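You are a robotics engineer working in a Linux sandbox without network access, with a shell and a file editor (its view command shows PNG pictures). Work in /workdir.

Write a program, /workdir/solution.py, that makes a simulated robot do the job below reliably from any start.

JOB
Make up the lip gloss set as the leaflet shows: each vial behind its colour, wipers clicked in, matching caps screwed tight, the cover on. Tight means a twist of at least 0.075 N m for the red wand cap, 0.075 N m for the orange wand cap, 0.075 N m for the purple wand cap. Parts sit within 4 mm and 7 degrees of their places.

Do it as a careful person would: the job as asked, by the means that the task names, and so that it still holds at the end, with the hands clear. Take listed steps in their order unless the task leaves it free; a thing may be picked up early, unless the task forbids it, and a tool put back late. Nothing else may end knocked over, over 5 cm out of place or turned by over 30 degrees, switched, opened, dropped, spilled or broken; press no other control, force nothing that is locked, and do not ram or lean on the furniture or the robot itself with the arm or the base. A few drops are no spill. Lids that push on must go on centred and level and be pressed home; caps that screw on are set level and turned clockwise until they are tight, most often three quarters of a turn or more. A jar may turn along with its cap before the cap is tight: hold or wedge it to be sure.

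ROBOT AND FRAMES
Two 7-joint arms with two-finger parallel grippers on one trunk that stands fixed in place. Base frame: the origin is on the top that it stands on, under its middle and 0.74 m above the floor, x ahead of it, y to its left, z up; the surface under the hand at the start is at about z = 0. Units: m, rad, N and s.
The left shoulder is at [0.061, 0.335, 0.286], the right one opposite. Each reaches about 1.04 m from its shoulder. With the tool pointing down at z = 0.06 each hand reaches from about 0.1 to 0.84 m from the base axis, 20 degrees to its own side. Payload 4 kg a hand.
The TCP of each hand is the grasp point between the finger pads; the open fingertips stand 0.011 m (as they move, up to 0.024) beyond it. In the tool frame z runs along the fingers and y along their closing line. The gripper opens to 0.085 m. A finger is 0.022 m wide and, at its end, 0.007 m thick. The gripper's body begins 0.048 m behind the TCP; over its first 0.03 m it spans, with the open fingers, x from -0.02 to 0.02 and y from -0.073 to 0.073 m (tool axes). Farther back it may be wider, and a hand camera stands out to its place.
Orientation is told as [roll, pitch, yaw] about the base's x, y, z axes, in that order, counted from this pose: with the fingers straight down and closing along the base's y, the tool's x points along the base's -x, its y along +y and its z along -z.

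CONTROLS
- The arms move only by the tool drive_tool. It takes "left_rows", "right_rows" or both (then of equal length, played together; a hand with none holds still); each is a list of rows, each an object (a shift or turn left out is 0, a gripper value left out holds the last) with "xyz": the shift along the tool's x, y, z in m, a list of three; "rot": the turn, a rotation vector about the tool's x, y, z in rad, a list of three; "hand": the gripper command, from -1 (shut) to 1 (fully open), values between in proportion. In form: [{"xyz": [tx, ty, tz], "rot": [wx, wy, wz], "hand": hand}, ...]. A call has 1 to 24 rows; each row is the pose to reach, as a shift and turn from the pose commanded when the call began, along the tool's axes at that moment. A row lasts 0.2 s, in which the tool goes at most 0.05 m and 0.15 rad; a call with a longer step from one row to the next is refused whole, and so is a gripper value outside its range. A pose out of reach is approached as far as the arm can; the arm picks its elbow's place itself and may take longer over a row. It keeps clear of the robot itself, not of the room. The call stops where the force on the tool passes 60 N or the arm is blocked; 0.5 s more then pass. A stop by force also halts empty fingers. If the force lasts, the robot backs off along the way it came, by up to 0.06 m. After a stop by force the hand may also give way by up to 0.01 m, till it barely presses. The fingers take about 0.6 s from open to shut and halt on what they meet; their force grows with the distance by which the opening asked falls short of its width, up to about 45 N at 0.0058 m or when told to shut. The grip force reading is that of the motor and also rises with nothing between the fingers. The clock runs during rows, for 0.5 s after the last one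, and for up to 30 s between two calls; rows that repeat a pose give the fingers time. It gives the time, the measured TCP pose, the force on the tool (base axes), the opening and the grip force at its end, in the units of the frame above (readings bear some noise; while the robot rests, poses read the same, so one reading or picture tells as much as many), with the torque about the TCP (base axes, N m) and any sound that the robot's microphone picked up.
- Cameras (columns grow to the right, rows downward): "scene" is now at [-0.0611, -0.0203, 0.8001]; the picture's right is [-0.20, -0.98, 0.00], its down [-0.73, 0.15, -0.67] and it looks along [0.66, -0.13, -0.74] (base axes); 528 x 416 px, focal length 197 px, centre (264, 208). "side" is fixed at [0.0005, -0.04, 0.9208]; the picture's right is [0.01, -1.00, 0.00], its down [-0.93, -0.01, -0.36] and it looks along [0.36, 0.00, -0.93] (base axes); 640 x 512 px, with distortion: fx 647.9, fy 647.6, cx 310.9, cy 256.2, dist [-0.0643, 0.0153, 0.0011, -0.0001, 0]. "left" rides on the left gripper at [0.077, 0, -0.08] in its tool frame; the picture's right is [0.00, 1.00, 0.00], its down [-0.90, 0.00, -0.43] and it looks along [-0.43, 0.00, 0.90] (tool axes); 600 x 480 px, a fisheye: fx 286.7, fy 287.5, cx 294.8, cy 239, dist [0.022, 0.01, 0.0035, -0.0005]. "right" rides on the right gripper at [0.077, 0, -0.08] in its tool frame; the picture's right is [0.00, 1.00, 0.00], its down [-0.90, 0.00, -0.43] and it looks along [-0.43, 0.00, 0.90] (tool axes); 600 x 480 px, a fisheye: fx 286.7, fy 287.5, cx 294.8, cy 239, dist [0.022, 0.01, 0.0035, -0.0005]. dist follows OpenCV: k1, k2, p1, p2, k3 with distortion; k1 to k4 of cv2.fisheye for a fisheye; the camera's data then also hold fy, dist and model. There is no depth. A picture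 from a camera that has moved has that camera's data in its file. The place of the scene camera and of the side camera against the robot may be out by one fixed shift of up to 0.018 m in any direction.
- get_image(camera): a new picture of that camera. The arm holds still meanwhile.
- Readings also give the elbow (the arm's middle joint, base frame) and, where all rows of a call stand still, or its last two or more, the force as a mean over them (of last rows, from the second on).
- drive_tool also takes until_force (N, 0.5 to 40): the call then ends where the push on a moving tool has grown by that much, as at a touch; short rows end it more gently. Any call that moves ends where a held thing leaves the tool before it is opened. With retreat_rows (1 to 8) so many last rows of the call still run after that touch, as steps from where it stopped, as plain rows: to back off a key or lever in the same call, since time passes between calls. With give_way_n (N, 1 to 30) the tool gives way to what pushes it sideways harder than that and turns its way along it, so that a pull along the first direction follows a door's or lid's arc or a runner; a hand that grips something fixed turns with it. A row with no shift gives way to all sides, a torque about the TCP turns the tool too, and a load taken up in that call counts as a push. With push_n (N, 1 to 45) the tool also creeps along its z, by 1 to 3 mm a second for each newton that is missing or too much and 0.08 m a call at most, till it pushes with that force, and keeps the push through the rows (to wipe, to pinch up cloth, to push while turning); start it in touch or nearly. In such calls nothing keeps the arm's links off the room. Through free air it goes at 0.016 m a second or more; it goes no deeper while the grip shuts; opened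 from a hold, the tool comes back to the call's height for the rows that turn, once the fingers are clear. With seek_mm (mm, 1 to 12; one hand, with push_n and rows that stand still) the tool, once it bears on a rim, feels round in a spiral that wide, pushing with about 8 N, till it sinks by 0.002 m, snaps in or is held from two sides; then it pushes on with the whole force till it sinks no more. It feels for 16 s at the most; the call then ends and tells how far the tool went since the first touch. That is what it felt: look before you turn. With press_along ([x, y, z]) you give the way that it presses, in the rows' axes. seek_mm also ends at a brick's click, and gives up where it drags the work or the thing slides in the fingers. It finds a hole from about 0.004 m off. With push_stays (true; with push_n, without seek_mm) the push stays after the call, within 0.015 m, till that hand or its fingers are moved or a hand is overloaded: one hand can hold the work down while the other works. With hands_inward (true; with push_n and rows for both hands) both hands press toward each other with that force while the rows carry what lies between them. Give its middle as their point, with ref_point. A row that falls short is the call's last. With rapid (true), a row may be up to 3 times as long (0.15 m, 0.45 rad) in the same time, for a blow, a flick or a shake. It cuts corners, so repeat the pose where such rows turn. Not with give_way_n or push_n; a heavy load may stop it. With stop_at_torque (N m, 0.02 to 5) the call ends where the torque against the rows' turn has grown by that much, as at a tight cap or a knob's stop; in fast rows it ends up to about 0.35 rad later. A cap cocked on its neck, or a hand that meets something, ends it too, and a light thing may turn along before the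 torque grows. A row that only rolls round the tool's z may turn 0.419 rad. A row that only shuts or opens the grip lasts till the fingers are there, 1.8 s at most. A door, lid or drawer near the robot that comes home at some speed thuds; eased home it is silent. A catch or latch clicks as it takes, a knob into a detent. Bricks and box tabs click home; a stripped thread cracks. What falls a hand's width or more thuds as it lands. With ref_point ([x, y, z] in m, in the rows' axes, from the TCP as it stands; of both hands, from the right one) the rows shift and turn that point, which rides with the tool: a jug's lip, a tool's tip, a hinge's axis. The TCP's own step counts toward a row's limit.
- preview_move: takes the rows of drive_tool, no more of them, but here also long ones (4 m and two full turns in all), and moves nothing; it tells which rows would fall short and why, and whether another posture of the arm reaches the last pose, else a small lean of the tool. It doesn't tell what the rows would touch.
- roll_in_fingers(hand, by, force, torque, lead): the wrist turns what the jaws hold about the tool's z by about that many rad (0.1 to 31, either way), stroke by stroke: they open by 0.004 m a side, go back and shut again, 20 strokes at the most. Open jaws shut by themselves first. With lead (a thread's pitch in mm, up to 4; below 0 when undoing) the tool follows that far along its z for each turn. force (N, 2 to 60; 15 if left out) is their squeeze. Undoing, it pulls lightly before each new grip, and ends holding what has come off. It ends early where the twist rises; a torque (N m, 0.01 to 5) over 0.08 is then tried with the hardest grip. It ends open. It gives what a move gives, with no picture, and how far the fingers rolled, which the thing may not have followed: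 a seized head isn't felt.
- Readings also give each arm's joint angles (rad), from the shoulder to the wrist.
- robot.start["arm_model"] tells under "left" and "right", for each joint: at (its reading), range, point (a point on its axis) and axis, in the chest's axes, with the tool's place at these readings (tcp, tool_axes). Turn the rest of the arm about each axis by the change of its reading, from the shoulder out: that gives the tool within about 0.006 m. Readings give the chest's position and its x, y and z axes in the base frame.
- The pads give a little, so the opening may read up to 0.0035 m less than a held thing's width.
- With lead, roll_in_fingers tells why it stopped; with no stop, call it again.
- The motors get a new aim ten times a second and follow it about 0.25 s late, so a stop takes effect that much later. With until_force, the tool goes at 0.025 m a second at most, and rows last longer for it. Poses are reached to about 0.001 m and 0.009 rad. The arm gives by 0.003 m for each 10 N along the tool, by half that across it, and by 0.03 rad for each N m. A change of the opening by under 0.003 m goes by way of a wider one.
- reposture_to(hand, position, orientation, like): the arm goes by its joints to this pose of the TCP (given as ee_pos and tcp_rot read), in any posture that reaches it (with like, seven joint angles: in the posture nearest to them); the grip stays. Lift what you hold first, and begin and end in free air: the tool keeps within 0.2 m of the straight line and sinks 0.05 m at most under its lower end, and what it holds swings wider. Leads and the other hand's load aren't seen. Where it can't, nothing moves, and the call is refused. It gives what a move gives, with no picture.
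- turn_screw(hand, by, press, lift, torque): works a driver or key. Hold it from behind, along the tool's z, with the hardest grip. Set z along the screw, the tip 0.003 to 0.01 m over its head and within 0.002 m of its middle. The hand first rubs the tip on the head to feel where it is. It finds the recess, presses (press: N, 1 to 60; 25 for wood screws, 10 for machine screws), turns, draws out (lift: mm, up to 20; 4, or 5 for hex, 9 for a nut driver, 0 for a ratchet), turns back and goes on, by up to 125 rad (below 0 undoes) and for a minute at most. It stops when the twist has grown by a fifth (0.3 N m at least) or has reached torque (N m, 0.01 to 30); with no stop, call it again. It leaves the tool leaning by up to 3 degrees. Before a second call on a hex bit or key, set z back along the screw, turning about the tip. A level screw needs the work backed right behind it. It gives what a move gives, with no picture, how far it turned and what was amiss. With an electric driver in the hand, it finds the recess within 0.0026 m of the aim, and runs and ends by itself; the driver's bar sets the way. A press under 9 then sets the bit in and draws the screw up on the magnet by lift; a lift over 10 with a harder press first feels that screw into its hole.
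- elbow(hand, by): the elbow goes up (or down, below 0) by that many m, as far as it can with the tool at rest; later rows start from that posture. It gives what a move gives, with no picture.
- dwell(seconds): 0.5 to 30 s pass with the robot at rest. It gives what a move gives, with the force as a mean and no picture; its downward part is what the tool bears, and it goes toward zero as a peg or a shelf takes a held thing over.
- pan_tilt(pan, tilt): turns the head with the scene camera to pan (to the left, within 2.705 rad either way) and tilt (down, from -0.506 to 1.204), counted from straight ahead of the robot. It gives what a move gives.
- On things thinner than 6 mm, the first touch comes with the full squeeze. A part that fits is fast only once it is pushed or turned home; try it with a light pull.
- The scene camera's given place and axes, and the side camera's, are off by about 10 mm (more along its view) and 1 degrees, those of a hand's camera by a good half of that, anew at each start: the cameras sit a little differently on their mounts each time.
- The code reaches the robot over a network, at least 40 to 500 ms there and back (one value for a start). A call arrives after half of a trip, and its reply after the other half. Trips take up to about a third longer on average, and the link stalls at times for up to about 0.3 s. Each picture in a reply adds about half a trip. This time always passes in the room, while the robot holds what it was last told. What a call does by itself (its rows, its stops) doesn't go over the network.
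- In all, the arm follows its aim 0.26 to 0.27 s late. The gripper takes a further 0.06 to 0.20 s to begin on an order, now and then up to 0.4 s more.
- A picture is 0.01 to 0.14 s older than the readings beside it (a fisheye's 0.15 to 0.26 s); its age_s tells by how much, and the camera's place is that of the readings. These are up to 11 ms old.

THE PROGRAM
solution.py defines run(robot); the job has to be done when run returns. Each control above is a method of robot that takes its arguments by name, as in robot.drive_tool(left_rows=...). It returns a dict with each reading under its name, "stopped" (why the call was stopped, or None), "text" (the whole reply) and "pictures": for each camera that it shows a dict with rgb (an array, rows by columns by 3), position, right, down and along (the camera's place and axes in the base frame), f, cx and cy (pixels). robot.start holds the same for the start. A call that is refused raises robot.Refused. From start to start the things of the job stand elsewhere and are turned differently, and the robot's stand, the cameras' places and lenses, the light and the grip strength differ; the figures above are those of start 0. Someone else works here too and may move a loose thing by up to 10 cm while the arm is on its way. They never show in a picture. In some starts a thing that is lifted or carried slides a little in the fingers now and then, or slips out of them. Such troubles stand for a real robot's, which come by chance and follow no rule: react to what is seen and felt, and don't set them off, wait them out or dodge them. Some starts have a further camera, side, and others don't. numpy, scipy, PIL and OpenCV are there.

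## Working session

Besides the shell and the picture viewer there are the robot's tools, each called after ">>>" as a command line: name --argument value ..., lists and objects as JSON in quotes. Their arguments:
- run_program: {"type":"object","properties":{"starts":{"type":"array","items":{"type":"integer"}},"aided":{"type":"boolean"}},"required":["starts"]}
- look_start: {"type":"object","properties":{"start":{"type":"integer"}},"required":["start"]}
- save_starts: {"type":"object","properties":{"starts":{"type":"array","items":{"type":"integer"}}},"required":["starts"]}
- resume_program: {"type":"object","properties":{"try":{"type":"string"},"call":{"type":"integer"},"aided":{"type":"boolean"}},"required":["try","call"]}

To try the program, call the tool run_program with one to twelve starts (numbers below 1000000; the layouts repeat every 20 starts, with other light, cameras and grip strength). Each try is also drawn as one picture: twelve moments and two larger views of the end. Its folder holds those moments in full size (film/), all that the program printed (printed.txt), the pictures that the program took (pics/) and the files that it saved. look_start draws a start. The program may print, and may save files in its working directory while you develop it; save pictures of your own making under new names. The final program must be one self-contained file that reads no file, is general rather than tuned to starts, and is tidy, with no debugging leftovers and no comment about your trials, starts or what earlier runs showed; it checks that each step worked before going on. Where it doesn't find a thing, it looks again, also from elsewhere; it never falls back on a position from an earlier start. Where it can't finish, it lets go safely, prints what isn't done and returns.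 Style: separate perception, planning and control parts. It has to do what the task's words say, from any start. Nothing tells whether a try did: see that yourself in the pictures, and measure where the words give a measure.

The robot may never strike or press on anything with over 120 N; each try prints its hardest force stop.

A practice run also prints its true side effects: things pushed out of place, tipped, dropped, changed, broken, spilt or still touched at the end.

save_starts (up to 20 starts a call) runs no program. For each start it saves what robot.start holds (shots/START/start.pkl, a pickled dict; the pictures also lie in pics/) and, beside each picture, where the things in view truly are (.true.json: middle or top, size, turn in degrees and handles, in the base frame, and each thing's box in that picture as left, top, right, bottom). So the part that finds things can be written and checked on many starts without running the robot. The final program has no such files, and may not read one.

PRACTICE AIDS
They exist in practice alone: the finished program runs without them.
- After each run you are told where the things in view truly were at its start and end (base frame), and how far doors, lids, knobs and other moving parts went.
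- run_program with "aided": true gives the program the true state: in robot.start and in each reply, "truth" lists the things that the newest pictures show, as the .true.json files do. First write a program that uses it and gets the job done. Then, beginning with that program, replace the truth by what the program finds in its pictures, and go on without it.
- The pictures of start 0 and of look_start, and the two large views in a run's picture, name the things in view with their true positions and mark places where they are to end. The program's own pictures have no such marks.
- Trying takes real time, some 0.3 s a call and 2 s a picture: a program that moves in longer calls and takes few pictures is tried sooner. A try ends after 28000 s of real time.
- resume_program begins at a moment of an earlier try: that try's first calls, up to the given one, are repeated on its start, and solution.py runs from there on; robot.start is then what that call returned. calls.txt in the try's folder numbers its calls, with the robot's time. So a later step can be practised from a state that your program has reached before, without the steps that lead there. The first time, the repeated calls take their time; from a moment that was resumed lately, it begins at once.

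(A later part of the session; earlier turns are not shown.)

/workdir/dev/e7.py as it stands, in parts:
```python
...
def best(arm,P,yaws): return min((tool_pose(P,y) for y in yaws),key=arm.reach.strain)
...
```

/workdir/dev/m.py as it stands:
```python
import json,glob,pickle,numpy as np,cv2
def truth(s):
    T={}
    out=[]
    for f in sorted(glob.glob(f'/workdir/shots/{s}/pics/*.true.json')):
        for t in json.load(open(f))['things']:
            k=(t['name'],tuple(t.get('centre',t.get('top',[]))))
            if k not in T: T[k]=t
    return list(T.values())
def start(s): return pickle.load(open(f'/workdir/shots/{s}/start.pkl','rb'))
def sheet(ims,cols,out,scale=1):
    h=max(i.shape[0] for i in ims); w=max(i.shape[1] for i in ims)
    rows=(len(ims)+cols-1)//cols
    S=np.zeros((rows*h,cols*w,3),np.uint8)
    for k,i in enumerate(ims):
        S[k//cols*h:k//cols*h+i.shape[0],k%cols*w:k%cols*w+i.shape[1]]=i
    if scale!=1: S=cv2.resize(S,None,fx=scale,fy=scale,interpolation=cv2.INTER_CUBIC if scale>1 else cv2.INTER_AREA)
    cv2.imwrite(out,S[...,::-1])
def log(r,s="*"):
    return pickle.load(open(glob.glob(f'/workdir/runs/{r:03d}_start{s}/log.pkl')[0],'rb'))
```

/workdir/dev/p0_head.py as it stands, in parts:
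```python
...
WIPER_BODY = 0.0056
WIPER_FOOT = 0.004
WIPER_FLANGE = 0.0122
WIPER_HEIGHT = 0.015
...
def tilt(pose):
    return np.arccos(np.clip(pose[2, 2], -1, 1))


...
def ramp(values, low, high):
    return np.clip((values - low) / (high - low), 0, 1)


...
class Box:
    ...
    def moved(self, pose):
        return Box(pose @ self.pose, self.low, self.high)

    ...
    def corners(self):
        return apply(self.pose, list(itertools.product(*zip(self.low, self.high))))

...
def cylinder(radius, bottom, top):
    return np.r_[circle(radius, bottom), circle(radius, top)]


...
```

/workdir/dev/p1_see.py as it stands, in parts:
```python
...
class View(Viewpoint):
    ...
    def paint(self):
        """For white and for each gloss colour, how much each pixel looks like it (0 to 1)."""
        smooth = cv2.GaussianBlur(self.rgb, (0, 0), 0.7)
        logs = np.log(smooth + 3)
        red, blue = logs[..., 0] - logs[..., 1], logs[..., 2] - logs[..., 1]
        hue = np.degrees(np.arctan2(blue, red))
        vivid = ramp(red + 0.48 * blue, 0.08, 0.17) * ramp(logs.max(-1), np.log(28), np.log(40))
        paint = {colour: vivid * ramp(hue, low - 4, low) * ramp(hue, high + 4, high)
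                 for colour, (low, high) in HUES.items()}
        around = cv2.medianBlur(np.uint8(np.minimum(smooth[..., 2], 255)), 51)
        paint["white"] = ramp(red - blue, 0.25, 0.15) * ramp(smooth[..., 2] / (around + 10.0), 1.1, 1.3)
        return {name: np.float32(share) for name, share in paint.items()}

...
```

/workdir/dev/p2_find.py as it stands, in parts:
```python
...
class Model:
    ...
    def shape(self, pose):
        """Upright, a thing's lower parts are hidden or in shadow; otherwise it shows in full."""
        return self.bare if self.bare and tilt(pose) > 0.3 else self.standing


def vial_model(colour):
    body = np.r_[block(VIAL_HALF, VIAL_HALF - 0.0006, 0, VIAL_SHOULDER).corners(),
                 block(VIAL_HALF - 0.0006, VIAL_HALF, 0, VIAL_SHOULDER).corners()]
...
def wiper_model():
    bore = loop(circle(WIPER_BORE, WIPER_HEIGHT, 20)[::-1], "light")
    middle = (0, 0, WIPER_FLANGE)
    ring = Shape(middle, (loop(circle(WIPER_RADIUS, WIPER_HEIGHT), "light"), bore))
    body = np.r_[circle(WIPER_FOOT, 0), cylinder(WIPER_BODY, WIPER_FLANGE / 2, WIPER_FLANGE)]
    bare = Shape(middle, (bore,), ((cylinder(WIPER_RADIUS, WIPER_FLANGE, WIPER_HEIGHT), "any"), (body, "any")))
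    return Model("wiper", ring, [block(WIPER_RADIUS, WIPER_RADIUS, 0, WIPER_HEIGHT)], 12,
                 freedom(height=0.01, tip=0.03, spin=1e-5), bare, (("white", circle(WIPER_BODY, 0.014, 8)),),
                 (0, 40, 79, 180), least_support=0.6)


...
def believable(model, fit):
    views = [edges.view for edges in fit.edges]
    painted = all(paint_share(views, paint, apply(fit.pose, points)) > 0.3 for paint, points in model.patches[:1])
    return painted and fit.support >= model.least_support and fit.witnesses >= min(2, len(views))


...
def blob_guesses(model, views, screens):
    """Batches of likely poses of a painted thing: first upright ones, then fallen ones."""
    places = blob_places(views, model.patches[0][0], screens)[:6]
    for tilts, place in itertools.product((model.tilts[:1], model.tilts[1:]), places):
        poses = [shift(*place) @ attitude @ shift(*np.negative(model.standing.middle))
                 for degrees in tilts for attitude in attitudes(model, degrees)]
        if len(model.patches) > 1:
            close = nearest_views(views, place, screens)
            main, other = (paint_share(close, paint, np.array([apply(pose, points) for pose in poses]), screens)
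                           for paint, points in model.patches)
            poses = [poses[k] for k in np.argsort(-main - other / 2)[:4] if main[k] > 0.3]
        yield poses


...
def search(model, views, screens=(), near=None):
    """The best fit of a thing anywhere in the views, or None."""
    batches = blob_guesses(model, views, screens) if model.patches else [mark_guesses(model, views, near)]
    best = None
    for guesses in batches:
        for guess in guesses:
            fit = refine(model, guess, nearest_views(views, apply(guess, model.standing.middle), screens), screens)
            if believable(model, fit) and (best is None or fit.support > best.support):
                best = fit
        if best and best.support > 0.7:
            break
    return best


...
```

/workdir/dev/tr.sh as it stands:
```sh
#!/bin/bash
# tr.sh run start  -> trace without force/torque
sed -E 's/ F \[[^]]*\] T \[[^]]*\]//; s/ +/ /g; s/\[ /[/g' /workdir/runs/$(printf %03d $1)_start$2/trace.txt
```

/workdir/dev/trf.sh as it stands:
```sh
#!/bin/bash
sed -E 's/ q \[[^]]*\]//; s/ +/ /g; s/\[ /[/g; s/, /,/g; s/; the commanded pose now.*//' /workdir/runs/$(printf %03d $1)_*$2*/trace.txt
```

View /workdir/view/a.png

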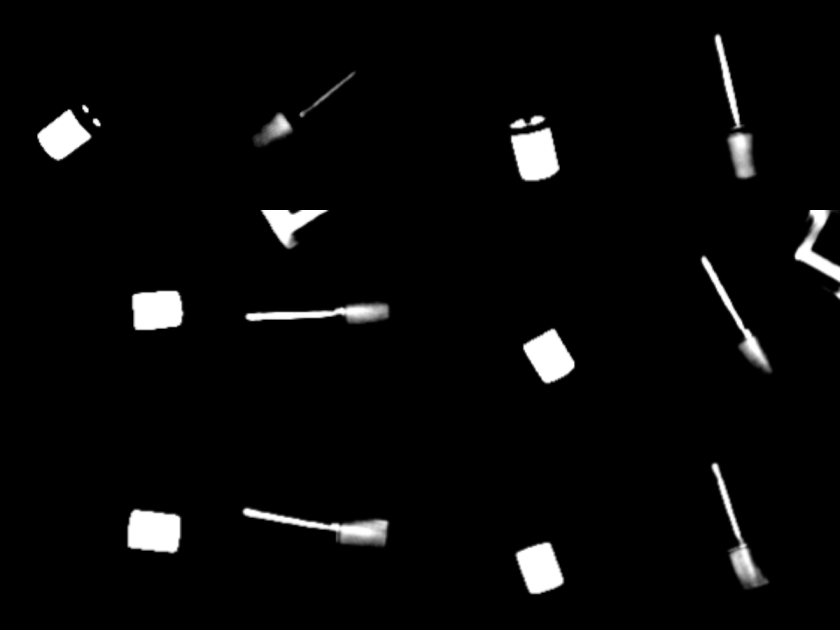

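```bash
cd /workdir/dev && python3 - <<'E'
import re
p=open('p1_see.py').read()
p=p.replace('''        paint["white"] = ramp(red - blue, 0.25, 0.15) * ramp(smooth[..., 2] / (around + 10.0), 1.1, 1.3)
''','''        pale = (1 - vivid) * ramp(red - blue, 0.25, 0.15)
        paint["white"] = pale * ramp(smooth[..., 2] / (around + 10.0), 1.1, 1.3)
''')
open('p1_see.py','w').write(p)
p=open('p0_head.py').read()
p=p.replace('WIPER_FOOT = 0.004\n','WIPER_FOOT = 0.0037\nWIPER_TAPER = 0.0071\n')
open('p0_head.py','w').write(p)
p=open('p2_find.py').read()
p=p.replace('cylinder(WIPER_BODY, WIPER_FLANGE / 2, WIPER_FLANGE)','cylinder(WIPER_BODY, WIPER_TAPER, WIPER_FLANGE)')
p=p.replace('''        return self.bare if self.bare and tilt(pose) > 0.3 else self.standing
''','''        return self.bare if self.bare and tilt(pose) > 0.3 else self.standing

    def above_table(self, pose):
        return all(box.moved(pose).corners()[:, 2].min() > -0.015 for box in self.boxes)
''')
p=p.replace('''    return painted and fit.support >= model.least_support and fit.witnesses >= min(2, len(views))''','''    borne_out = fit.support >= model.least_support and fit.witnesses >= min(2, len(views))
    return painted and borne_out and model.above_table(fit.pose)''')
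p=p.replace('''        if len(model.patches) > 1:
            close''','''        poses = list(filter(model.above_table, poses))
        if poses and len(model.patches) > 1:
            close''')
p=p.replace("if best and best.support > 0.7:","if best and best.support > model.least_support + 0.25:")
open('p2_find.py','w').write(p)
E
python3 t1.py b | grep -E "cap|wiper|vial "
```

```text
   vial board         err [ 0.43  0.23 -9.  ] yaw 74.6/-105 tilt 0.0/0 sup 0.89 wit 4 2.5s
   red gloss vial NOT FOUND 1.4s
   red wand cap NOT FOUND 1.0s
   orange gloss vial  err [ 0.29 -0.35 -0.28] yaw 31.2/122 tilt 0.4/0 sup 0.83 wit 4 0.6s
   orange wand cap    err [ 0.15 -0.58  0.42] yaw -13.8/-70 tilt 91.4/90 sup 0.95 wit 4 1.2s
   purple gloss vial  err [-0.57  0.22 -0.02] yaw -2.0/176 tilt 0.6/0 sup 0.79 wit 4 1.4s
   purple wand cap    err [-0.62 -0.21  1.39] yaw -148.4/-108 tilt 90.3/90 sup 0.86 wit 4 1.0s
   white wiper 0      err [-0.51 -0.04 -0.34] yaw 0.0/25 tilt 0.2/0 sup 1.00 wit 4 1.4s
   white wiper 1      err [ 2.06 -1.63 -0.03] yaw 104.4/-1 tilt 36.5/79 sup 0.86 wit 4 4.2s
   white wiper 2      err [-0.24  0.46  0.95] yaw -151.9/-26 tilt 74.4/79 sup 0.86 wit 4 4.3s
   vial board         err [-0.53 -0.03 -9.  ] yaw 72.5/-108 tilt 0.0/0 sup 0.87 wit 4 1.9s
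   red gloss vial     err [ 0.65  1.1  -1.53] yaw 58.0/-91 tilt 88.2/90 sup 0.66 wit 4 1.6s
   red wand cap NOT FOUND 1.3s
   orange gloss vial NOT FOUND 1.0s
   orange wand cap    err [-1.2  -0.35  0.58] yaw 23.6/-67 tilt 94.5/90 sup 0.98 wit 4 0.6s
   purple gloss vial  err [-0.01  0.25  0.1 ] yaw -17.3/-108 tilt 0.5/0 sup 0.72 wit 4 2.8s
   purple wand cap    err [0.19 0.5  0.42] yaw 149.8/-28 tilt 89.7/90 sup 0.88 wit 4 0.8s
   white wiper 0      err [ 0.28  0.16 -0.48] yaw 0.0/-142 tilt 0.6/0 sup 0.99 wit 4 1.6s
   white wiper 1      err [ 0.18 -0.07  1.17] yaw -16.6/71 tilt 50.8/47 sup 0.86 wit 4 4.7s
   white wiper 2      err [ 4.97  1.24 -1.79] yaw -98.2/71 tilt 29.1/47 sup 0.84 wit 3 14.5s
   vial board         err [ 0.4   0.68 -9.  ] yaw 95.1/-85 tilt 0.0/0 sup 0.95 wit 4 2.2s
   red gloss vial     err [ 0.45  0.04 -0.57] yaw -20.8/-172 tilt 88.4/90 sup 0.73 wit 4 2.6s
   red wand cap       err [0.09 0.39 0.21] yaw -34.6/-36 tilt 90.0/90 sup 0.80 wit 4 0.9s
   orange gloss vial  err [-0.04 -0.1   0.84] yaw 26.3/-63 tilt 1.1/0 sup 0.92 wit 4 0.7s
   orange wand cap    err [-1.02 -0.56 -0.5 ] yaw 10.9/23 tilt 88.6/90 sup 0.89 wit 4 1.1s
   purple gloss vial  err [ 0.38  0.56 -0.05] yaw 4.5/-85 tilt 1.4/0 sup 0.74 wit 4 5.7s
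   purple wand cap    err [ 0.24 -0.26 -0.32] yaw 141.8/-37 tilt 89.8/90 sup 0.92 wit 4 0.8s
   white wiper 0      err [-1.05  0.2   0.86] yaw -120.2/-24 tilt 73.3/79 sup 0.93 wit 4 3.8s
   white wiper 1      err [-0.19 -0.48  0.09] yaw 54.1/-121 tilt 32.1/30 sup 1.00 wit 4 4.9s
   white wiper 2      err [-0.02 -0.22  0.5 ] yaw -158.2/175 tilt 77.3/79 sup 0.83 wit 4 18.9s
```

```bash
cd /workdir/dev && sed -n '20,200p' e3.py | cut -c1-260; cat eh5.py | cut -c1-260
```

```text
    for t in robot.start['truth']: tr(t['name'])
    for a in (L,R):
        p=park(a); a.follow([frame(np.r_[p[:2,3],a.pose[2,3]],a.pose[:3,:3])],[frame(p[:3,3],a.pose[:3,:3])]); a.reposture(p); a.look()
    calib(R); R.travel(park(R),.14); S=calib(L)
    sy=heading(S)
    def observer(a,P):
        s=a.reach.sign
        T=tool_pose([0,0,0],np.pi/2*-s,np.radians(80)); T[:3,3]=P+np.array([0,s*.13,-.06]); return T
    for c,x in zip(COLOURS,SOCKETS):
        g=tpose(tr(c+' gloss vial')[0])
        T=best(L,g[:3,3]+[0,0,.032+.024],heading(g)+np.arange(4)*np.pi/2)
        L.travel(raised(T,.06),.14,opening=.036); v=L.look()
        f=fit_shape(VialShape(c),g,[v],freedom()); note('vial',ps(f.pose),f.support)
        T=best(L,f.pose[:3,3]+[0,0,.056],heading(f.pose)+np.arange(4)*np.pi/2)
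        L.follow([T],step=.02); L.look(); L.set_opening(.018); L.force(); G=inverse(L.pose)@f.pose; G[1,3]=0; L.look()
        L.follow([raised(T,.1)]); v=L.look()
        f=fit_shape(VialShape(c),L.pose@G,[v],np.array([.003,.003,.003,.02,.1,.02]),axes=L.pose[:3,:3]); note('held',ps(G@TOOL_DOWN),ps(inverse(L.pose)@f.pose@TOOL_DOWN),f.support)
        T=best(L,apply(S,[x,0,.03+.056]),[sy,sy+np.pi])
        L.travel(raised(T,.008),.165); v=L.look()
        f=fit_shape(StandShape(),S,[v],freedom(),[block(.011,.011,0,.07).moved(L.pose@G)]); note('stand',ps(f.pose),f.support); S=f.pose
        note('offset',ps(inverse(S@shift(x))@L.pose@G))
        L.drive(paced(L.aim,[raised(T,-.03)],.003,.1),until_force=5); L.force(); note('offset',ps(inverse(S@shift(x))@L.pose@G)); L.look()
        if (L.pose@G)[2,3]>.026:
            L.drive([L.aim]*2,push_n=8,seek_mm=3); L.force(); note('offset',ps(inverse(S@shift(x))@L.pose@G))
        L.set_opening(.036); L.follow([raised(L.aim,.08)]); L.look(); show(c+' gloss vial'); show('gloss stand')
    W=[tpose(t) for t in robot.start['truth'] if 'wiper' in t['name']]
    for c,x,g in zip(COLOURS,SOCKETS,W):
        T=best(L,g[:3,3]+[0,0,.011+.024],np.arange(12)*np.pi/6)
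        L.travel(raised(T,.06),.14,opening=.03); v=L.look()
        f=fit_shape(WiperRingShape(),g,[v],freedom(spin=1e-5)); note('wiper',ps(f.pose),f.support)
        T[:2,3]=f.pose[:2,3]
        L.follow([T],step=.02); L.look(); L.set_opening(.012); L.force(); G=inverse(L.pose)@f.pose; G[1,3]=0; L.look()
        L.follow([raised(T,.1)]); v=L.look()
        f=fit_shape(WiperRingShape(),L.pose@G,[v],np.array([.003,.003,.0003,.02,.1,.0001]),axes=L.pose[:3,:3]); note('held',ps(G@TOOL_DOWN),ps(inverse(L.pose)@f.pose@TOOL_DOWN),f.support)
        if c=='red':
            P=np.array([.3,0,.17]); L.travel(tool_pose(P,np.pi/2),.14); R.travel(tool_pose(P+[0,-.1,0.01],np.pi/2,-.5),.18); R.look(); R.travel(park(R),.18)
        V=tpose(tr(c+' gloss vial')[0]); top=V[2,3]+.07
        T=best(L,apply(S,[x,0,top+.035]),[sy,sy+np.pi])
        L.travel(raised(T,.02),.15); v=L.look()
        f=fit_shape(VialShape(c),V,[v],freedom(),[block(.062,.018,0,.029).moved(S)]); note('vial in stand',ps(inverse(S)@f.pose),f.support)
        T[:2,3]=f.pose[:2,3]; L.follow([raised(T,.004)],step=.01)
        note('offset',ps(inverse(S@shift(x))@L.pose@G))
        L.drive(paced(L.aim,[raised(T,-.012)],.002,.1),until_force=3); L.force(); note('offset',ps(inverse(S@shift(x))@L.pose@G)); L.look()
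        L.set_opening(.03); L.follow([raised(L.aim,.012)]); L.look(); show('white wiper')
        L.set_opening(0.0)
        L.drive(paced(L.aim,[raised(L.aim,-.02)],.002,.1),until_force=3); L.force()
        for F in (5,10,15,20,30): L.drive([L.aim]*5,push_n=F)
        L.follow([raised(L.aim,.04)]); L.set_opening(.04); L.look(); show('white wiper')
    L.travel(park(L),.15)
    for c,x in zip(COLOURS,SOCKETS):
        g=raised(tpose(tr(c+' wand cap')[0]),.05)
        T=best(R,g[:3,3]+[0,0,.014+.024],np.arange(12)*np.pi/6)
        R.travel(raised(T,.05),.15,opening=.036); v=R.look()
        f=fit_shape(CapShape(c),g,[v],freedom(spin=1e-5)); note('cap',ps(f.pose),f.support)
        T[:2,3]=f.pose[:2,3]
        R.follow([T],step=.02); R.look(); R.set_opening(.019); R.force(); G=inverse(R.pose)@f.pose; G[1,3]=0; R.look()
        R.follow([raised(T,.1)]); v=R.look()
        f=fit_shape(CapShape(c),R.pose@G,[v],np.array([.003,.003,.003,.02,.1,.0001]),axes=R.pose[:3,:3]); note('held',ps(G@TOOL_DOWN),ps(inverse(R.pose)@f.pose@TOOL_DOWN),f.support)
        if c=='red':
            P=np.array([.3,0,.21]); R.travel(tool_pose(P,-np.pi/2),.2); L.travel(tool_pose(P+[0,.1,-0.02],-np.pi/2,-.5),.18); L.look(); L.travel(park(L),.18)
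        V=tpose(tr(c+' gloss vial')[0]); top=V[2,3]+.0715
        T=min((tool_pose(apply(S,[x,0,top+.05+.038]),y) for y in(sy,sy+np.pi)),key=lambda T:-R.reach.twist(T))
        R.travel(raised(T,.01),.205); v=R.look()
        f=fit_shape(WiperRingShape(),shift(*T[:2,3],top-.015),[v],freedom(spin=1e-5)); note('ring',ps(inverse(S)@f.pose),f.support)
        T[:2,3]=f.pose[:2,3]; R.follow([raised(T,.004)],step=.01)
        R.drive(paced(R.aim,[raised(T,-.065)],.004,.1),until_force=6); R.force(); note('offset',ps(inverse(S@shift(x))@R.pose@G)); R.look(); show(c+' wand cap')
        if c=='red':
            for i in range(12):
                st=R.drive([R.aim@turn(z=.1*k) for k in(1,2,3,4,4,4,4,4)],push_n=8,stop_at_torque=.12)
                if st: break
            R.force(); R.set_opening(.034)
        else:
            link.call('roll_in_fingers',hand='right',by=15.,force=15.,torque=.1,lead=2.); R.aim=R.pose
        R.follow([raised(R.aim,.05)]); R.look(); show(c+' wand cap'); show('gloss stand'); note(tr(c+' wand cap'))
        S=fit_shape(StandShape(),tpose(tr('gloss stand')[0]),[R.look()],freedom()).pose; sy=heading(S)
def tpose(t): return shift(t['centre'][0],t['centre'][1],t['foot_top_z'][0])@turn(z=np.radians(t['yaw']))
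TR={}
def tr(n):
    L=[t for t in _STATE['truth'] if t['name']==n]
    if L: TR[n]=L
    return TR[n]
def show(n): note('   TRUTH',[(t['centre'],t['yaw'],t['tilt'],t['foot_top_z']) for t in tr(n)])
def best(arm,P,yaws): return min((tool_pose(P,y) for y in yaws),key=arm.reach.strain)
def park(arm): 
    s=arm.reach.sign; return tool_pose([0.33,0.36*s,0.2],np.pi/2*-s)
def calib(arm):
    fits=[]
    for tw,z,off in((-2.2,.14,0),(-1.2,.2,.05),(0,.14,0),(1.2,.2,-.05),(2.2,.14,0),(1.2,.14,.04)):
        c=tpose(tr('gloss stand')[0])[:3,3]; b=np.arctan2(*(c-arm.reach.shoulder)[1::-1])
        arm.travel(arm.reach.within_span(tool_pose([c[0],c[1],z],b+np.pi-tw*arm.reach.sign)@shift(-.02,off,0)),.14)
        v=arm.look(); fits.append(fit_shape(StandShape(),tpose(tr('gloss stand')[0]),[v],freedom(height=.01,tip=.02),reach=12))
    S=calibrate_mount(arm.camera,fits); note('calib',ps(S),[f.support for f in fits]); return S

ML,MR,S0=map(np.array,([[-0.0008462782034787486, -0.901846574317052, -0.4320555985122744, 0.07655262399645531], [0.9999813478470203, -0.003376611679249908, 0.005089445119410426, -0.003763528765610853], [-0.0060487826261367865, -0.4320432326586829, 0.9018326104

def setup(robot):
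    if not robot.start.get('pictures'):
        robot.start['pictures']={}
        for c in ('left','right','scene'):
            r=robot.get_image(camera=c); robot.start['pictures'].update(r['pictures']); robot.start['truth']=_STATE['truth']=r['truth']
    link=Link(robot); L,R=Arm(link,'left'),Arm(link,'right')
    L.camera.mount,R.camera.mount=ML,MR
    for t in robot.start.get('truth',[]): tr(t['name'])
    return link,L,R

def twist(a,n=6):
    t=[a.link.robot.dwell(seconds=.5)[a.side+'_ft_torque'][2] for _ in range(n)]
    note('   twist %.3f sd %.3f yaw %.3f'%(np.mean(t),np.std(t),a.reading('tcp_rot')[2])); return np.mean(t)
```

```bash
cd /workdir/dev && sed -n '1,200p' e5.py | cut -c1-280
```

```text
def tpose(t): return shift(t['centre'][0],t['centre'][1],t['foot_top_z'][0])@turn(z=np.radians(t['yaw']))
TR={}
def tr(n):
    L=[t for t in _STATE['truth'] if t['name']==n]
    if L: TR[n]=L
    return TR[n]
def show(n): note('   TRUTH',[(t['centre'],t['yaw'],t['tilt'],t['foot_top_z']) for t in tr(n)])
def best(arm,P,yaws): return min((tool_pose(P,y) for y in yaws),key=arm.reach.strain)
def park(arm): 
    s=arm.reach.sign; return tool_pose([0.33,0.36*s,0.2],np.pi/2*-s)
def calib(arm):
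    fits=[]
    for tw,z,off in((-2.2,.14,0),(-1.2,.2,.05),(0,.14,0),(1.2,.2,-.05),(2.2,.14,0),(1.2,.14,.04)):
        c=tpose(tr('gloss stand')[0])[:3,3]; b=np.arctan2(*(c-arm.reach.shoulder)[1::-1])
        arm.travel(arm.reach.within_span(tool_pose([c[0],c[1],z],b+np.pi-tw*arm.reach.sign)@shift(-.02,off,0)),.14)
        v=arm.look(); fits.append(fit_shape(StandShape(),tpose(tr('gloss stand')[0]),[v],freedom(height=.01,tip=.02),reach=12))
    S=calibrate_mount(arm.camera,fits); note('calib',ps(S),[f.support for f in fits]); return S

ML,MR,S0=map(np.array,([[-0.0008462782034787486, -0.901846574317052, -0.4320555985122744, 0.07655262399645531], [0.9999813478470203, -0.003376611679249908, 0.005089445119410426, -0.003763528765610853], [-0.0060487826261367865, -0.4320432326586829, 0.90183261048965, -0.06964630207

def setup(robot):
    if not robot.start.get('pictures'):
        robot.start['pictures']={}
        for c in ('left','right','scene'):
            r=robot.get_image(camera=c); robot.start['pictures'].update(r['pictures']); robot.start['truth']=_STATE['truth']=r['truth']
    link=Link(robot); L,R=Arm(link,'left'),Arm(link,'right')
    L.camera.mount,R.camera.mount=ML,MR
    for t in robot.start.get('truth',[]): tr(t['name'])
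    return link,L,R

def twist(a,n=6):
    t=[a.link.robot.dwell(seconds=.5)[a.side+'_ft_torque'][2] for _ in range(n)]
    note('   twist %.3f sd %.3f yaw %.3f'%(np.mean(t),np.std(t),a.reading('tcp_rot')[2])); return np.mean(t)

def run(robot):
    note([k for k in robot.start][20:],list(robot.start.get('pictures',[])))
    link,L,R=setup(robot); S=S0; sy=heading(S)
    R.look()
    def onto(x,z):
        T=min((tool_pose(apply(S,[x,0,z]),y) for y in(sy,sy+np.pi)),key=lambda T:-R.reach.twist(T))
        R.travel(raised(T,.03),.15,opening=.034); R.follow([T],step=.01); R.settle(T)
    onto(0,.112); twist(R); R.set_opening(.018); twist(R)
    for i in range(8):
        R.drive([R.aim@turn(z=.03)]*2); twist(R)
    R.look(); show('gloss stand'); show('orange wand cap'); show('orange gloss vial')
    R.drive(paced(R.aim,[R.aim@turn(z=-.04)],.01,.02)); R.set_opening(.034); R.follow([raised(R.aim,.04)]); R.look(); show('gloss stand'); show('orange wand cap')
    S=tpose(tr('gloss stand')[0]); sy=heading(S)
    onto(-.042,.114); R.set_opening(.018)
    for k in range(3):
        T=R.aim
        st=R.drive([R.aim@turn(z=.2*k) for k in range(1,22)],push_n=6,stop_at_torque=.1)
        twist(R); R.look(); show('gloss stand'); show('red wand cap')
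        if st: break
        R.set_opening(.032); R.aim=R.pose; R.drive([R.aim@turn(z=-.4*k) for k in np.r_[1:11,10.5,10.5]]); R.set_opening(.018)
    R.set_opening(.0)
    for i in range(12):
        R.drive([R.aim@turn(z=.02)]*2,push_n=20); twist(R,3)
        if i%3==2: R.look(); show('gloss stand'); show('red wand cap'); show('red gloss vial')
    R.set_opening(.034); R.follow([raised(R.aim,.05)])
    fs=[]
    for y in(0,np.pi/2,np.pi):
        R.travel(tool_pose(apply(S,[0,0,.17]),sy+np.pi-y),.16); fs.append(R.look())
    f=fit_shape(StandShape([block(.011,.011,0,.104).moved(shift(x)) for x in SOCKETS]),tpose(tr('gloss stand')[0]),fs,freedom()); S=f.pose; note('stand',ps(S),f.support); sy=heading(S)
    g=tpose(tr('clear cover')[0])
    T=best(R,g[:3,3]+[0,0,.095],[heading(g),heading(g)+np.pi])
    R.travel(raised(T,.09)@turn(z=1.2),.16,opening=.064); v0=R.look()
    R.travel(raised(T,.06),.16,opening=.064); v=R.look()
    f=fit_shape(CoverShape(),g,[v0,v],freedom()); note('cover',ps(f.pose),f.support); g=f.pose
    T=best(R,g[:3,3]+[0,0,.095],[heading(g),heading(g)+np.pi])
    R.follow([T],step=.02); R.settle(T); R.set_opening(.038); G=inverse(R.pose)@f.pose; G[1,3]=0; R.look()
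    R.follow([raised(T,.11)]); R.look()
    T=best(R,apply(S,[0,0,.03+.095]),[sy,sy+np.pi])@shift(-G[0,3])
    R.travel(raised(T,.085),.21); R.look(); L.look()
    R.drive(paced(R.aim,[raised(T,.005)],.005,.1),until_force=4); R.settle(raised(T,.005),[0,0,.095]); R.look()
    R.drive(paced(R.aim,[raised(T,-.03)],.002,.1),until_force=5); R.force(); note('offset',ps(inverse(S)@R.pose@G)); R.look(); show('clear cover')
    for F in(5,10,20): R.drive([R.aim]*5,push_n=F)
    R.look(); show('clear cover')
    R.set_opening(.06); R.follow([raised(R.aim,.08)]); R.look(); R.travel(R.aim@turn(z=1.5*np.sign(R.twist)),.16); R.look(); show('clear cover')
```

```bash
cd /workdir/dev && ./trf.sh 6 start5 | grep -nE "until_force|push_n|roll|offset" | cut -c1-330 | sed -n '1,34p'; ./trf.sh 12 start6 | sed -n '1,12p' | cut -c1-300;  ./trf.sh 12 start6 | grep -A1 into | cut -c1-400
```

```text
42:offset [0.2 0.1 34.8] [0.2 0.2 90.2]
43:#53 t=137 {'until_force': 5} L [332.3 151.4 68.4] [0.0,0.004,2.621] F [-0.9,0.6,0.3] T [0.02,0.07,0.03] w 22.1 15.0 | stopped in row 11 (left hand): the force on the tool changed by as much as was asked
44:offset [0.2 0.1 12.4] [0.2 0.2 90.2]
59:offset [-0.6 -0.4 35.8] [0. -0.5 89.6]
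60:#67 t=164 {'until_force': 5} L [296.9 172.2 67.5] [0.004,-0.004,2.613] F [-1.2,-0.7,0.7] T [0.02,0.03,-0.01] w 22.2 15.7 | stopped in row 11 (left hand): the force on the tool changed by as much as was asked
61:offset [0.3 0.1 12.6] [0. -0.5 89.6]
76:offset [1.2 0.1 33.2] [-0.2 0.2 90. ]
77:#81 t=191 {'until_force': 5} L [258.6 194.4 72.7] [-0.002,-0.007,2.618] F [-3.2,0.9,2.7] T [-0.02,0.11,0.02] w 21.9 16.3 | stopped in row 9 (left hand): the force on the tool changed by as much as was asked
78:offset [1.6 -0.3 15.8] [-0.3 0.1 89.9]
99:offset [-0.2 0. 86.3] [-0.1 -0.1 32. ]
100:#101 t=234 {'until_force': 6} L [333. 151. 105.9] [0.002,0.0,2.618] F [-0.2,1.5,0.6] T [0.0,-0.06,0.0] w 14.5 13.2 | heard: snap / stopped in row 12 (left hand): the force on the tool changed by as much as was asked
102:offset [-0.7 0.2 70.9] [-0.1 -0.1 32. ]
109:#108 t=245 {'until_force': 10} L [333.3 151.1 109.9] [0.002,0.0,2.618] F [0.5,0.4,2.8] T [-0.01,0.03,-0.01] w 2.1 0.0 | stopped in row 9 (left hand): the force on the tool changed by as much as was asked
132:offset [0.3 -0.4 86.9] [0. -0.4 -74.7]
133:#131 t=292 {'until_force': 6} L [297. 172.4 105.7] [-0.003,0.0,2.623] F [-0.3,-0.5,0.8] T [-0.01,-0.02,-0.01] w 13.7 9.2 | heard: snap / stopped in row 13 (left hand): the force on the tool changed by as much as was asked
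135:offset [0.2 -0.9 71.1] [-0.1 -0.3 -74.7]
142:#138 t=302 {'until_force': 10} L [295.9 172.8 110.1] [-0.002,0.0,2.613] F [-0.9,0.3,-0.8] T [0.02,0.02,0.02] w 3.9 0.1 | stopped in row 8 (left hand): the force on the tool changed by as much as was asked
161:offset [0.2 -0.3 86. ] [0. 0.1 105.1]
162:#157 t=334 {'until_force': 6} L [259.6 194.3 105.9] [0.005,-0.004,2.616] F [-0.4,-0.6,1.2] T [0.01,0.0,0.0] w 13.5 8.7 | heard: snap / stopped in row 12 (left hand): the force on the tool changed by as much as was asked
164:offset [-0.5 -0.6 70.7] [-0. -0.1 104.9]
171:#164 t=344 {'until_force': 10} L [259.6 193.3 110.2] [0.0,0.005,2.618] F [-0.3,-0.1,1.8] T [-0.01,0.02,-0.02] w 0.0 6.6 | stopped in row 9 (left hand): the force on the tool changed by as much as was asked
-- park [310. 420. 170.] [-180. 0. 65.4]
#1 t=9 rp>reposture {'hand': 'left'} L [310.2 420.3 169.8] [0.0,-0.004,-1.998] F [0.0,-0.3,-0.3] T [-0.02,0.01,-0.02] w 85.1 0.0 | 
 real 4.2 elbow [0.1041,0.3499,0.7036] want [-0.35 0.11 0. 2.26 0. 0.77 -0.8 ]
-- park [310. -420. 170.] [-180. 0. -65.4]
#2 t=15 rp>reposture {'hand': 'right'} R [310.1 -420.4 170. ] [0.0,-0.002,1.998] F [-0.4,-0.5,0.4] T [0.02,0.02,-0.02] w 85.2 0.3 | 
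 real 3.7 elbow [0.1015,-0.3501,0.704] want [-0.35 0.11 0. 2.26 -0. 0.77 -0.8 ]
#3 t=16 set_opening L [310.3 420.2 169.8] [0.0,-0.004,-1.998] F [-0.5,0.1,0.2] T [0.01,0.0,0.0] w 36.2 0.1 | 
-- above vial [299. 208. 110.] [180. 0. -17.]
#4 t=19 rp>reposture {'hand': 'left'} L [298.3 207.9 109.7] [0.002,-0.002,2.842] F [-0.2,0.2,1.0] T [0.01,-0.02,-0.01] w 36.2 0.0 | 
 real 1.4 elbow [0.1647,0.2844,0.693] want [0.47 0.27 0. 2.35 0. 0.52 -0.18]
#5 t=22 follow L [299.8 208.2 65.2] [0.002,-0.002,2.843] F [1.1,-0.2,-0.2] T [-0.02,-0.01,0.01] w 36.2 0.1 | 
#6 t=23 set_opening L [299.9 208.2 65.2] [0.002,-0.002,2.852] F [-0.1,0.2,0.7] T [0.03,0.02,0.0] w 22.1 18.9 | 
-- into cover [357. -316. 124.] [180. 0. -0.]
#25 t=77 rp>reposture {'hand': 'right'} R [357.6 -316. 130.5] [0.001,0.003,3.138] F [-2.3,-0.2,15.5] T [0.0,0.07,-0.04] w 3.1 4.5 | hardest press of base,trunk or arm so far: 35 N
--
-- into leaflet [471. -23. 150.] [180. 0. 30.]
#27 t=81 rp>reposture {'hand': 'right'} R [470.5 -22.8 150.2] [0.0,0.0,-2.62] F [-0.6,0.6,-0.4] T [0.0,0.01,0.02] w 4.1 0.0 | hardest press of base,trunk or arm so far: 35 N
```

```bash
cd /workdir/dev && for r in 7 8 9; do echo == $r; ./trf.sh $r start5 | grep -E "until_force|lead|twist|seek|left the tool" | cut -c1-400 | head -34; done
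```

```text
== 7
#23 t=404 {'until_force': 6} R [332.9 152.5 116.6] [0.003,0.004,-0.529] F [0.4,-1.1,0.1] T [0.01,0.04,0.04] w 22.4 12.1 | stopped in row 19 (right hand): the force on the tool changed by as much as was asked
#61 t=480 {'until_force': 6} R [295.5 173.8 117.1] [-0.004,0.002,-0.523] F [1.0,-0.1,1.0] T [0.04,-0.07,0.0] w 22.3 11.9 | stopped in row 19 (right hand): the force on the tool changed by as much as was asked
#64 t=538 {'hand': 'right','by': 15.0,'force': 15.0,'torque': 0.1,'lead': 2.0} R [295.8 172.9 111.6] [0.0,-0.014,-2.611] F [0.1,0.3,0.7] T [-0.02,-0.01,0.0] w 34.1 0.1 | fingers rolled: 12.287 / strokes: 6 / stopped: the twist at the wrist rose to the torque asked for
#83 t=573 {'until_force': 6} R [259.5 194.1 116.3] [0.002,-0.003,-0.524] F [0.7,0.1,1.4] T [0.03,-0.03,-0.01] w 22.3 12.3 | stopped in row 19 (right hand): the force on the tool changed by as much as was asked
#86 t=632 {'hand': 'right','by': 15.0,'force': 15.0,'torque': 0.1,'lead': 2.0} R [259.4 193.2 112. ] [-0.012,0.0,-2.611] F [0.2,0.4,0.0] T [-0.02,0.0,-0.02] w 32.9 0.1 | fingers rolled: 12.113 / strokes: 6 / stopped: the twist at the wrist rose to the torque asked for
== 8
== 9
 twist -0.008 sd 0.023 yaw -0.524
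 twist 0.013 sd 0.014 yaw -0.524
 twist -0.018 sd 0.023 yaw -0.550
 twist 0.012 sd 0.020 yaw -0.581
 twist 0.122 sd 0.021 yaw -0.607
 twist 0.118 sd 0.023 yaw -0.637
 twist 0.117 sd 0.036 yaw -0.668
 twist 0.112 sd 0.025 yaw -0.698
 twist 0.113 sd 0.029 yaw -0.728
 twist 0.097 sd 0.027 yaw -0.759
 twist 0.025 sd 0.021 yaw 1.529
 twist -0.037 sd 0.022 yaw 2.290
 twist -0.047 sd 0.005 yaw 2.271
 twist -0.003 sd 0.029 yaw 2.253
 twist 0.057 sd 0.041 yaw 2.232
 twist 0.043 sd 0.017 yaw 2.215
 twist 0.057 sd 0.005 yaw 2.196
 twist 0.060 sd 0.014 yaw 2.178
 twist 0.130 sd 0.008 yaw 2.154
 twist 0.117 sd 0.005 yaw 2.131
 twist 0.140 sd 0.008 yaw 2.114
 twist 0.183 sd 0.009 yaw 2.101
 twist 0.230 sd 0.008 yaw 2.075
 twist 0.167 sd 0.012 yaw 2.053
#79 t=946 {'until_force': 4} R [297.6 172.5 128.5] [-0.005,0.002,-0.555] F [0.5,0.9,-1.0] T [0.07,-0.05,0.02] w 42.4 19.1 | 
#84 t=954 {'until_force': 5} R [297.2 173.3 111.3] [-0.003,-0.005,-0.546] F [-0.6,-0.1,-0.2] T [-0.02,-0.04,0.0] w 42.4 19.0 | stopped in row 14 (right hand): the force on the tool changed by as much as was asked
```

```bash
cd /workdir/dev && ./tr.sh 7 5 | grep -E "^#(2[3-9]|3[0-7]|6[1-5]|8[3-7]) " | cut -c1-220; ./tr.sh 9 5 | grep -E "stop_at|^#7[89]" | cut -c1-330; ./tr.sh 10 4 | head -30 | cut -c1-260
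```

```text
#23 t=404 {'until_force': 6} R [332.9 152.5 116.6] [0.003, 0.004, -0.529] w 22.4 12.1 q [0.5 1. -1.1 1.4 0.9 1.3 0.9] | stopped in row 19 (right hand): the force on the tool changed by as much as was asked; the commanded
#24 t=406 force {'seconds': 0.5} R [333. 152.5 116.6] [0.003, 0.004, -0.529] w 22.4 11.9 q [0.5 1. -1.1 1.4 0.9 1.3 0.9] | 
#25 look PIC 6
#26 t=409 {'push_n': 8, 'stop_at_torque': 0.12} R [333. 152.8 116.1] [0.005, 0.004, -0.922] w 22.4 12.4 q [0.6 1. -1. 1.4 0.9 1.3 0.6] | 
#27 t=412 {'push_n': 8, 'stop_at_torque': 0.12} R [332.9 152.8 116.1] [0.005, 0.003, -1.323] w 22.4 11.9 q [0.6 1. -0.9 1.4 0.8 1.2 0.2] | 
#28 t=414 {'push_n': 8, 'stop_at_torque': 0.12} R [333.1 152.8 115.8] [0.0, 0.005, -1.728] w 22.4 12.4 q [0.6 0.9 -0.9 1.4 0.7 1.2 -0.1] | 
#29 look PIC 7
#30 t=417 {'push_n': 8, 'stop_at_torque': 0.12} R [333.1 152.6 115.6] [0.002, 0.007, -2.128] w 22.4 12.0 q [0.7 0.9 -0.7 1.4 0.6 1.1 -0.5] | 
#31 t=420 {'push_n': 8, 'stop_at_torque': 0.12} R [333.3 152.3 115.1] [-0.004, 0.007, -2.525] w 22.4 12.0 q [0.7 0.9 -0.6 1.4 0.5 1.1 -0.8] | 
#32 t=422 {'push_n': 8, 'stop_at_torque': 0.12} R [333.2 152.7 114.8] [0.0, 0.005, -2.925] w 22.4 12.4 q [0.8 0.8 -0.5 1.4 0.4 1.1 -1.2] | 
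#33 look PIC 8
#34 t=426 {'push_n': 8, 'stop_at_torque': 0.12} R [333.3 152.5 114.8] [-0.003, 0.002, 2.958] w 22.4 11.8 q [0.8 0.8 -0.4 1.4 0.4 1. -1.5] | 
#35 t=428 {'push_n': 8, 'stop_at_torque': 0.12} R [333. 152.2 114.6] [-0.007, 0.0, 2.558] w 22.4 12.1 q [0.9 0.8 -0.3 1.4 0.3 1. -1.8] | 
#36 t=431 {'push_n': 8, 'stop_at_torque': 0.12} R [333.5 152.2 114.4] [0.0, -0.005, 2.163] w 22.4 12.9 q [0.9 0.8 -0.2 1.4 0.2 1. -2.2] | 
#37 look PIC 9
#61 t=480 {'until_force': 6} R [295.5 173.8 117.1] [-0.004, 0.002, -0.523] w 22.3 11.9 q [0.8 0.8 -0.6 1.3 0.5 1.1 1.1] | stopped in row 19 (right hand): the force on the tool changed by as much as was asked; the command
#62 t=481 force {'seconds': 0.5} R [295.5 173.7 117.1] [-0.002, 0.002, -0.524] w 22.3 11.6 q [0.8 0.8 -0.6 1.3 0.5 1.1 1.1] | 
#63 look PIC 16
#64 t=538 {'hand': 'right', 'by': 15.0, 'force': 15.0, 'torque': 0.1, 'lead': 2.0} R [295.8 172.9 111.6] [0.0, -0.014, -2.611] w 34.1 0.1 q [1.1 0.8 -0.1 1.4 0.1 1. -0.7] | fingers rolled: 12.287 / strokes: 6 / stopped: 
#65 t=541 follow R [296.6 173.2 162.6] [0.0, -0.014, -2.611] w 34.1 0.1 q [1.1 0.7 -0.1 1.3 0.1 1.1 -0.6] | 
#83 t=573 {'until_force': 6} R [259.5 194.1 116.3] [0.002, -0.003, -0.524] w 22.3 12.3 q [0.9 0.8 -0.6 1.3 0.5 1.1 1.1] | stopped in row 19 (right hand): the force on the tool changed by as much as was asked; the command
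#84 t=575 force {'seconds': 0.5} R [259.4 194.1 116.3] [0.002, -0.003, -0.524] w 22.3 12.3 q [0.9 0.8 -0.6 1.3 0.5 1.1 1.1] | 
#85 look PIC 22
#86 t=632 {'hand': 'right', 'by': 15.0, 'force': 15.0, 'torque': 0.1, 'lead': 2.0} R [259.4 193.2 112. ] [-0.012, 0.0, -2.611] w 32.9 0.1 q [1.1 0.8 -0.1 1.4 0.1 1. -0.7] | fingers rolled: 12.113 / strokes: 6 / stopped: 
#87 t=634 follow R [259.5 193.6 162. ] [-0.012, 0.0, -2.611] w 32.9 0.1 q [1.1 0.7 -0.1 1.3 0.1 1.1 -0.7] | 
#25 t=775 {'push_n': 6, 'stop_at_torque': 0.1} R [331.9 151. 111.7] [-0.004, 0.002, 1.529] w 22.1 14.8 q [1.3 0.8 0.5 1.4 -0.4 1.1 -2.4] | 
#30 t=799 {'push_n': 6, 'stop_at_torque': 0.1} R [331.8 151. 106.5] [0.0, 0.005, 2.29] w 22.3 15.2 q [0.9 0.8 -0.2 1.4 0.2 1. -2. ] | stopped in row 19 (right hand): the torque grew by the amount asked; the commanded pose is now the measured one
#78 look PIC 17
#79 t=946 {'until_force': 4} R [297.6 172.5 128.5] [-0.005, 0.002, -0.555] w 42.4 19.1 q [0.7 0.9 -0.9 1.3 0.8 1.2 0.9] | 
#1 t=6 follow L [329.7 360.4 200.7] [0.0, 0.0, 0.0] w 85.0 0.0 q [-1.3 0.3 -1.4 2.2 0.4 1. 2.8] | 
#2 t=19 reposture {'hand': 'left'} L [330.1 360.3 199.6] [-0.003, 0.002, -1.574] w 85.0 0.0 q [-0.2 0.1 -0.1 2.2 0. 0.9 -1.5] | 
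#3 look PIC 0
#4 t=23 follow R [329.9 -360.1 200.2] [0.0, -0.002, 0.0] w 85.3 0.0 q [1.8 -0.7 1.3 2.2 0.8 1.3 2.3] | 
#5 t=35 reposture {'hand': 'right'} R [329.7 -360.1 200.2] [-0.004, 0.004, 1.574] w 85.3 0.0 q [-0. 0.1 0.1 2.2 -0. 0.9 -1.4] | 
#6 look PIC 1
#8 t=40 travel>follow R [330.7 -359.4 199.7] [-0.003, -0.007, 3.138] w 85.3 0.1 q [-0.1 0.1 0. 2.2 -0. 0.9 0.1] | 
#9 look PIC 2
#11 t=44 travel>follow R [300.4 -219.8 201.1] [-0.003, -0.007, 3.138] w 85.3 0.1 q [0.2 0.1 -0.2 2.2 0. 0.9 -0.4] | 
#12 look PIC 3
#14 t=47 travel>follow R [262.1 -50.9 200.6] [-0.003, -0.007, 3.138] w 85.3 0.1 q [0.5 0.3 -0.5 2. 0.1 0.9 -1.1] | 
#15 look PIC 4
#17 t=53 travel>follow R [261.3 -49.2 201.5] [-0.003, 0.002, -1.574] w 85.3 0.0 q [0.3 0.3 -0.8 2. 0.3 1. 0.3] | 
#18 look PIC 5
#20 t=58 travel>follow R [221.3 -49.6 201.4] [0.003, 0.003, -0.002] w 85.3 0.2 q [0.1 0.5 -1.3 2. 0.5 1.1 1.5] | 
#21 look PIC 6
#23 t=62 travel>follow R [260.1 -199.9 199.4] [0.003, 0.003, -0.002] w 85.3 0.0 q [-0.7 0.5 -1.7 2.2 0.6 1.1 1.8] | 
#24 look PIC 7
#26 t=67 travel>follow R [285.7 -279.9 200.9] [-0.009, -0.002, -2.897] w 85.3 0.1 q [-1.5 0. -1.7 2.3 0. 0.9 0. ] | 
#27 t=73 travel>follow R [310.2 -359.8 198.7] [0.004, 0.003, 0.498] w 85.3 0.1 q [-2. -0.5 -1.4 2.2 -0.6 1.1 -1.7] | 
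#28 t=74 travel>follow R [310.2 -359.8 198.7] [0.004, 0.003, 0.498] w 85.3 0.1 q [-2. -0.5 -1.4 2.2 -0.6 1.1 -1.7] | 
#29 look PIC 8
#31 t=80 travel>follow R [290. -251.8 200.6] [-0.005, -0.002, -2.932] w 85.3 0.0 q [-1.6 -0.1 -1.8 2.2 -0.1 0.9 0.1] | 
#32 t=84 travel>follow R [280.8 -199.5 200.6] [-0.002, 0.003, -1.576] w 85.3 0.0 q [-1.7 -0.1 -2.1 2.2 -0.1 0.9 1.2] | 
#33 look PIC 9
#35 t=90 travel>follow R [325.6 -345.9 199.6] [0.002, -0.005, 1.839] w 85.3 0.1 q [-2. -0.4 -1.5 2.2 -0.5 1. -0.6] | 
#36 t=92 travel>follow R [330. -359. 199.5] [0.002, -0.005, 1.569] w 85.3 0.0 q [-2.1 -0.5 -1.5 2.2 -0.5 1.1 -0.7] | 
#38 t=97 travel>follow L [330.5 359.6 200.9] [-0.001, 0.003, -3.136] w 85.0 0.1 q [-0.3 0.1 -0.1 2.2 0. 0.9 0.1] | 
#39 look PIC 10
#41 t=101 travel>follow L [298.3 221. 199.5] [-0.001, 0.003, -3.136] w 85.0 0.0 q [0.1 0.1 -0.4 2.2 0. 0.9 -0.5] | 
```

```bash
cd /workdir && ls runs/012_start14 runs/012_start14/film; python3 - <<'E'
import cv2,glob,sys
sys.path.insert(0,'/workdir/dev')
from m import *
fs=sorted(glob.glob('/workdir/runs/012_start14/film/*'))
ims=[cv2.imread(f)[...,::-1] for f in (fs[3],fs[-1],fs[-2])]+[cv2.imread(sorted(glob.glob('/workdir/runs/010_start4/film/*'))[-1])[...,::-1]]
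print([i.shape for i in ims])
sheet(ims,2,'/workdir/view/a.png',0.8)
E
```

```text
runs/012_start14:
calls.txt
film
film.png
log.pkl
pics
printed.txt
solution.py
trace.txt

runs/012_start14/film:
00_0s.png
01_0s.png
02_10s.png
03_10s.png
04_10s.png
05_21s.png
06_21s.png
07_27s.png
08_27s.png
09_27s.png
10_29s.png
11_29s.png
[(400, 640, 3), (400, 640, 3), (400, 640, 3), (400, 640, 3)]
```

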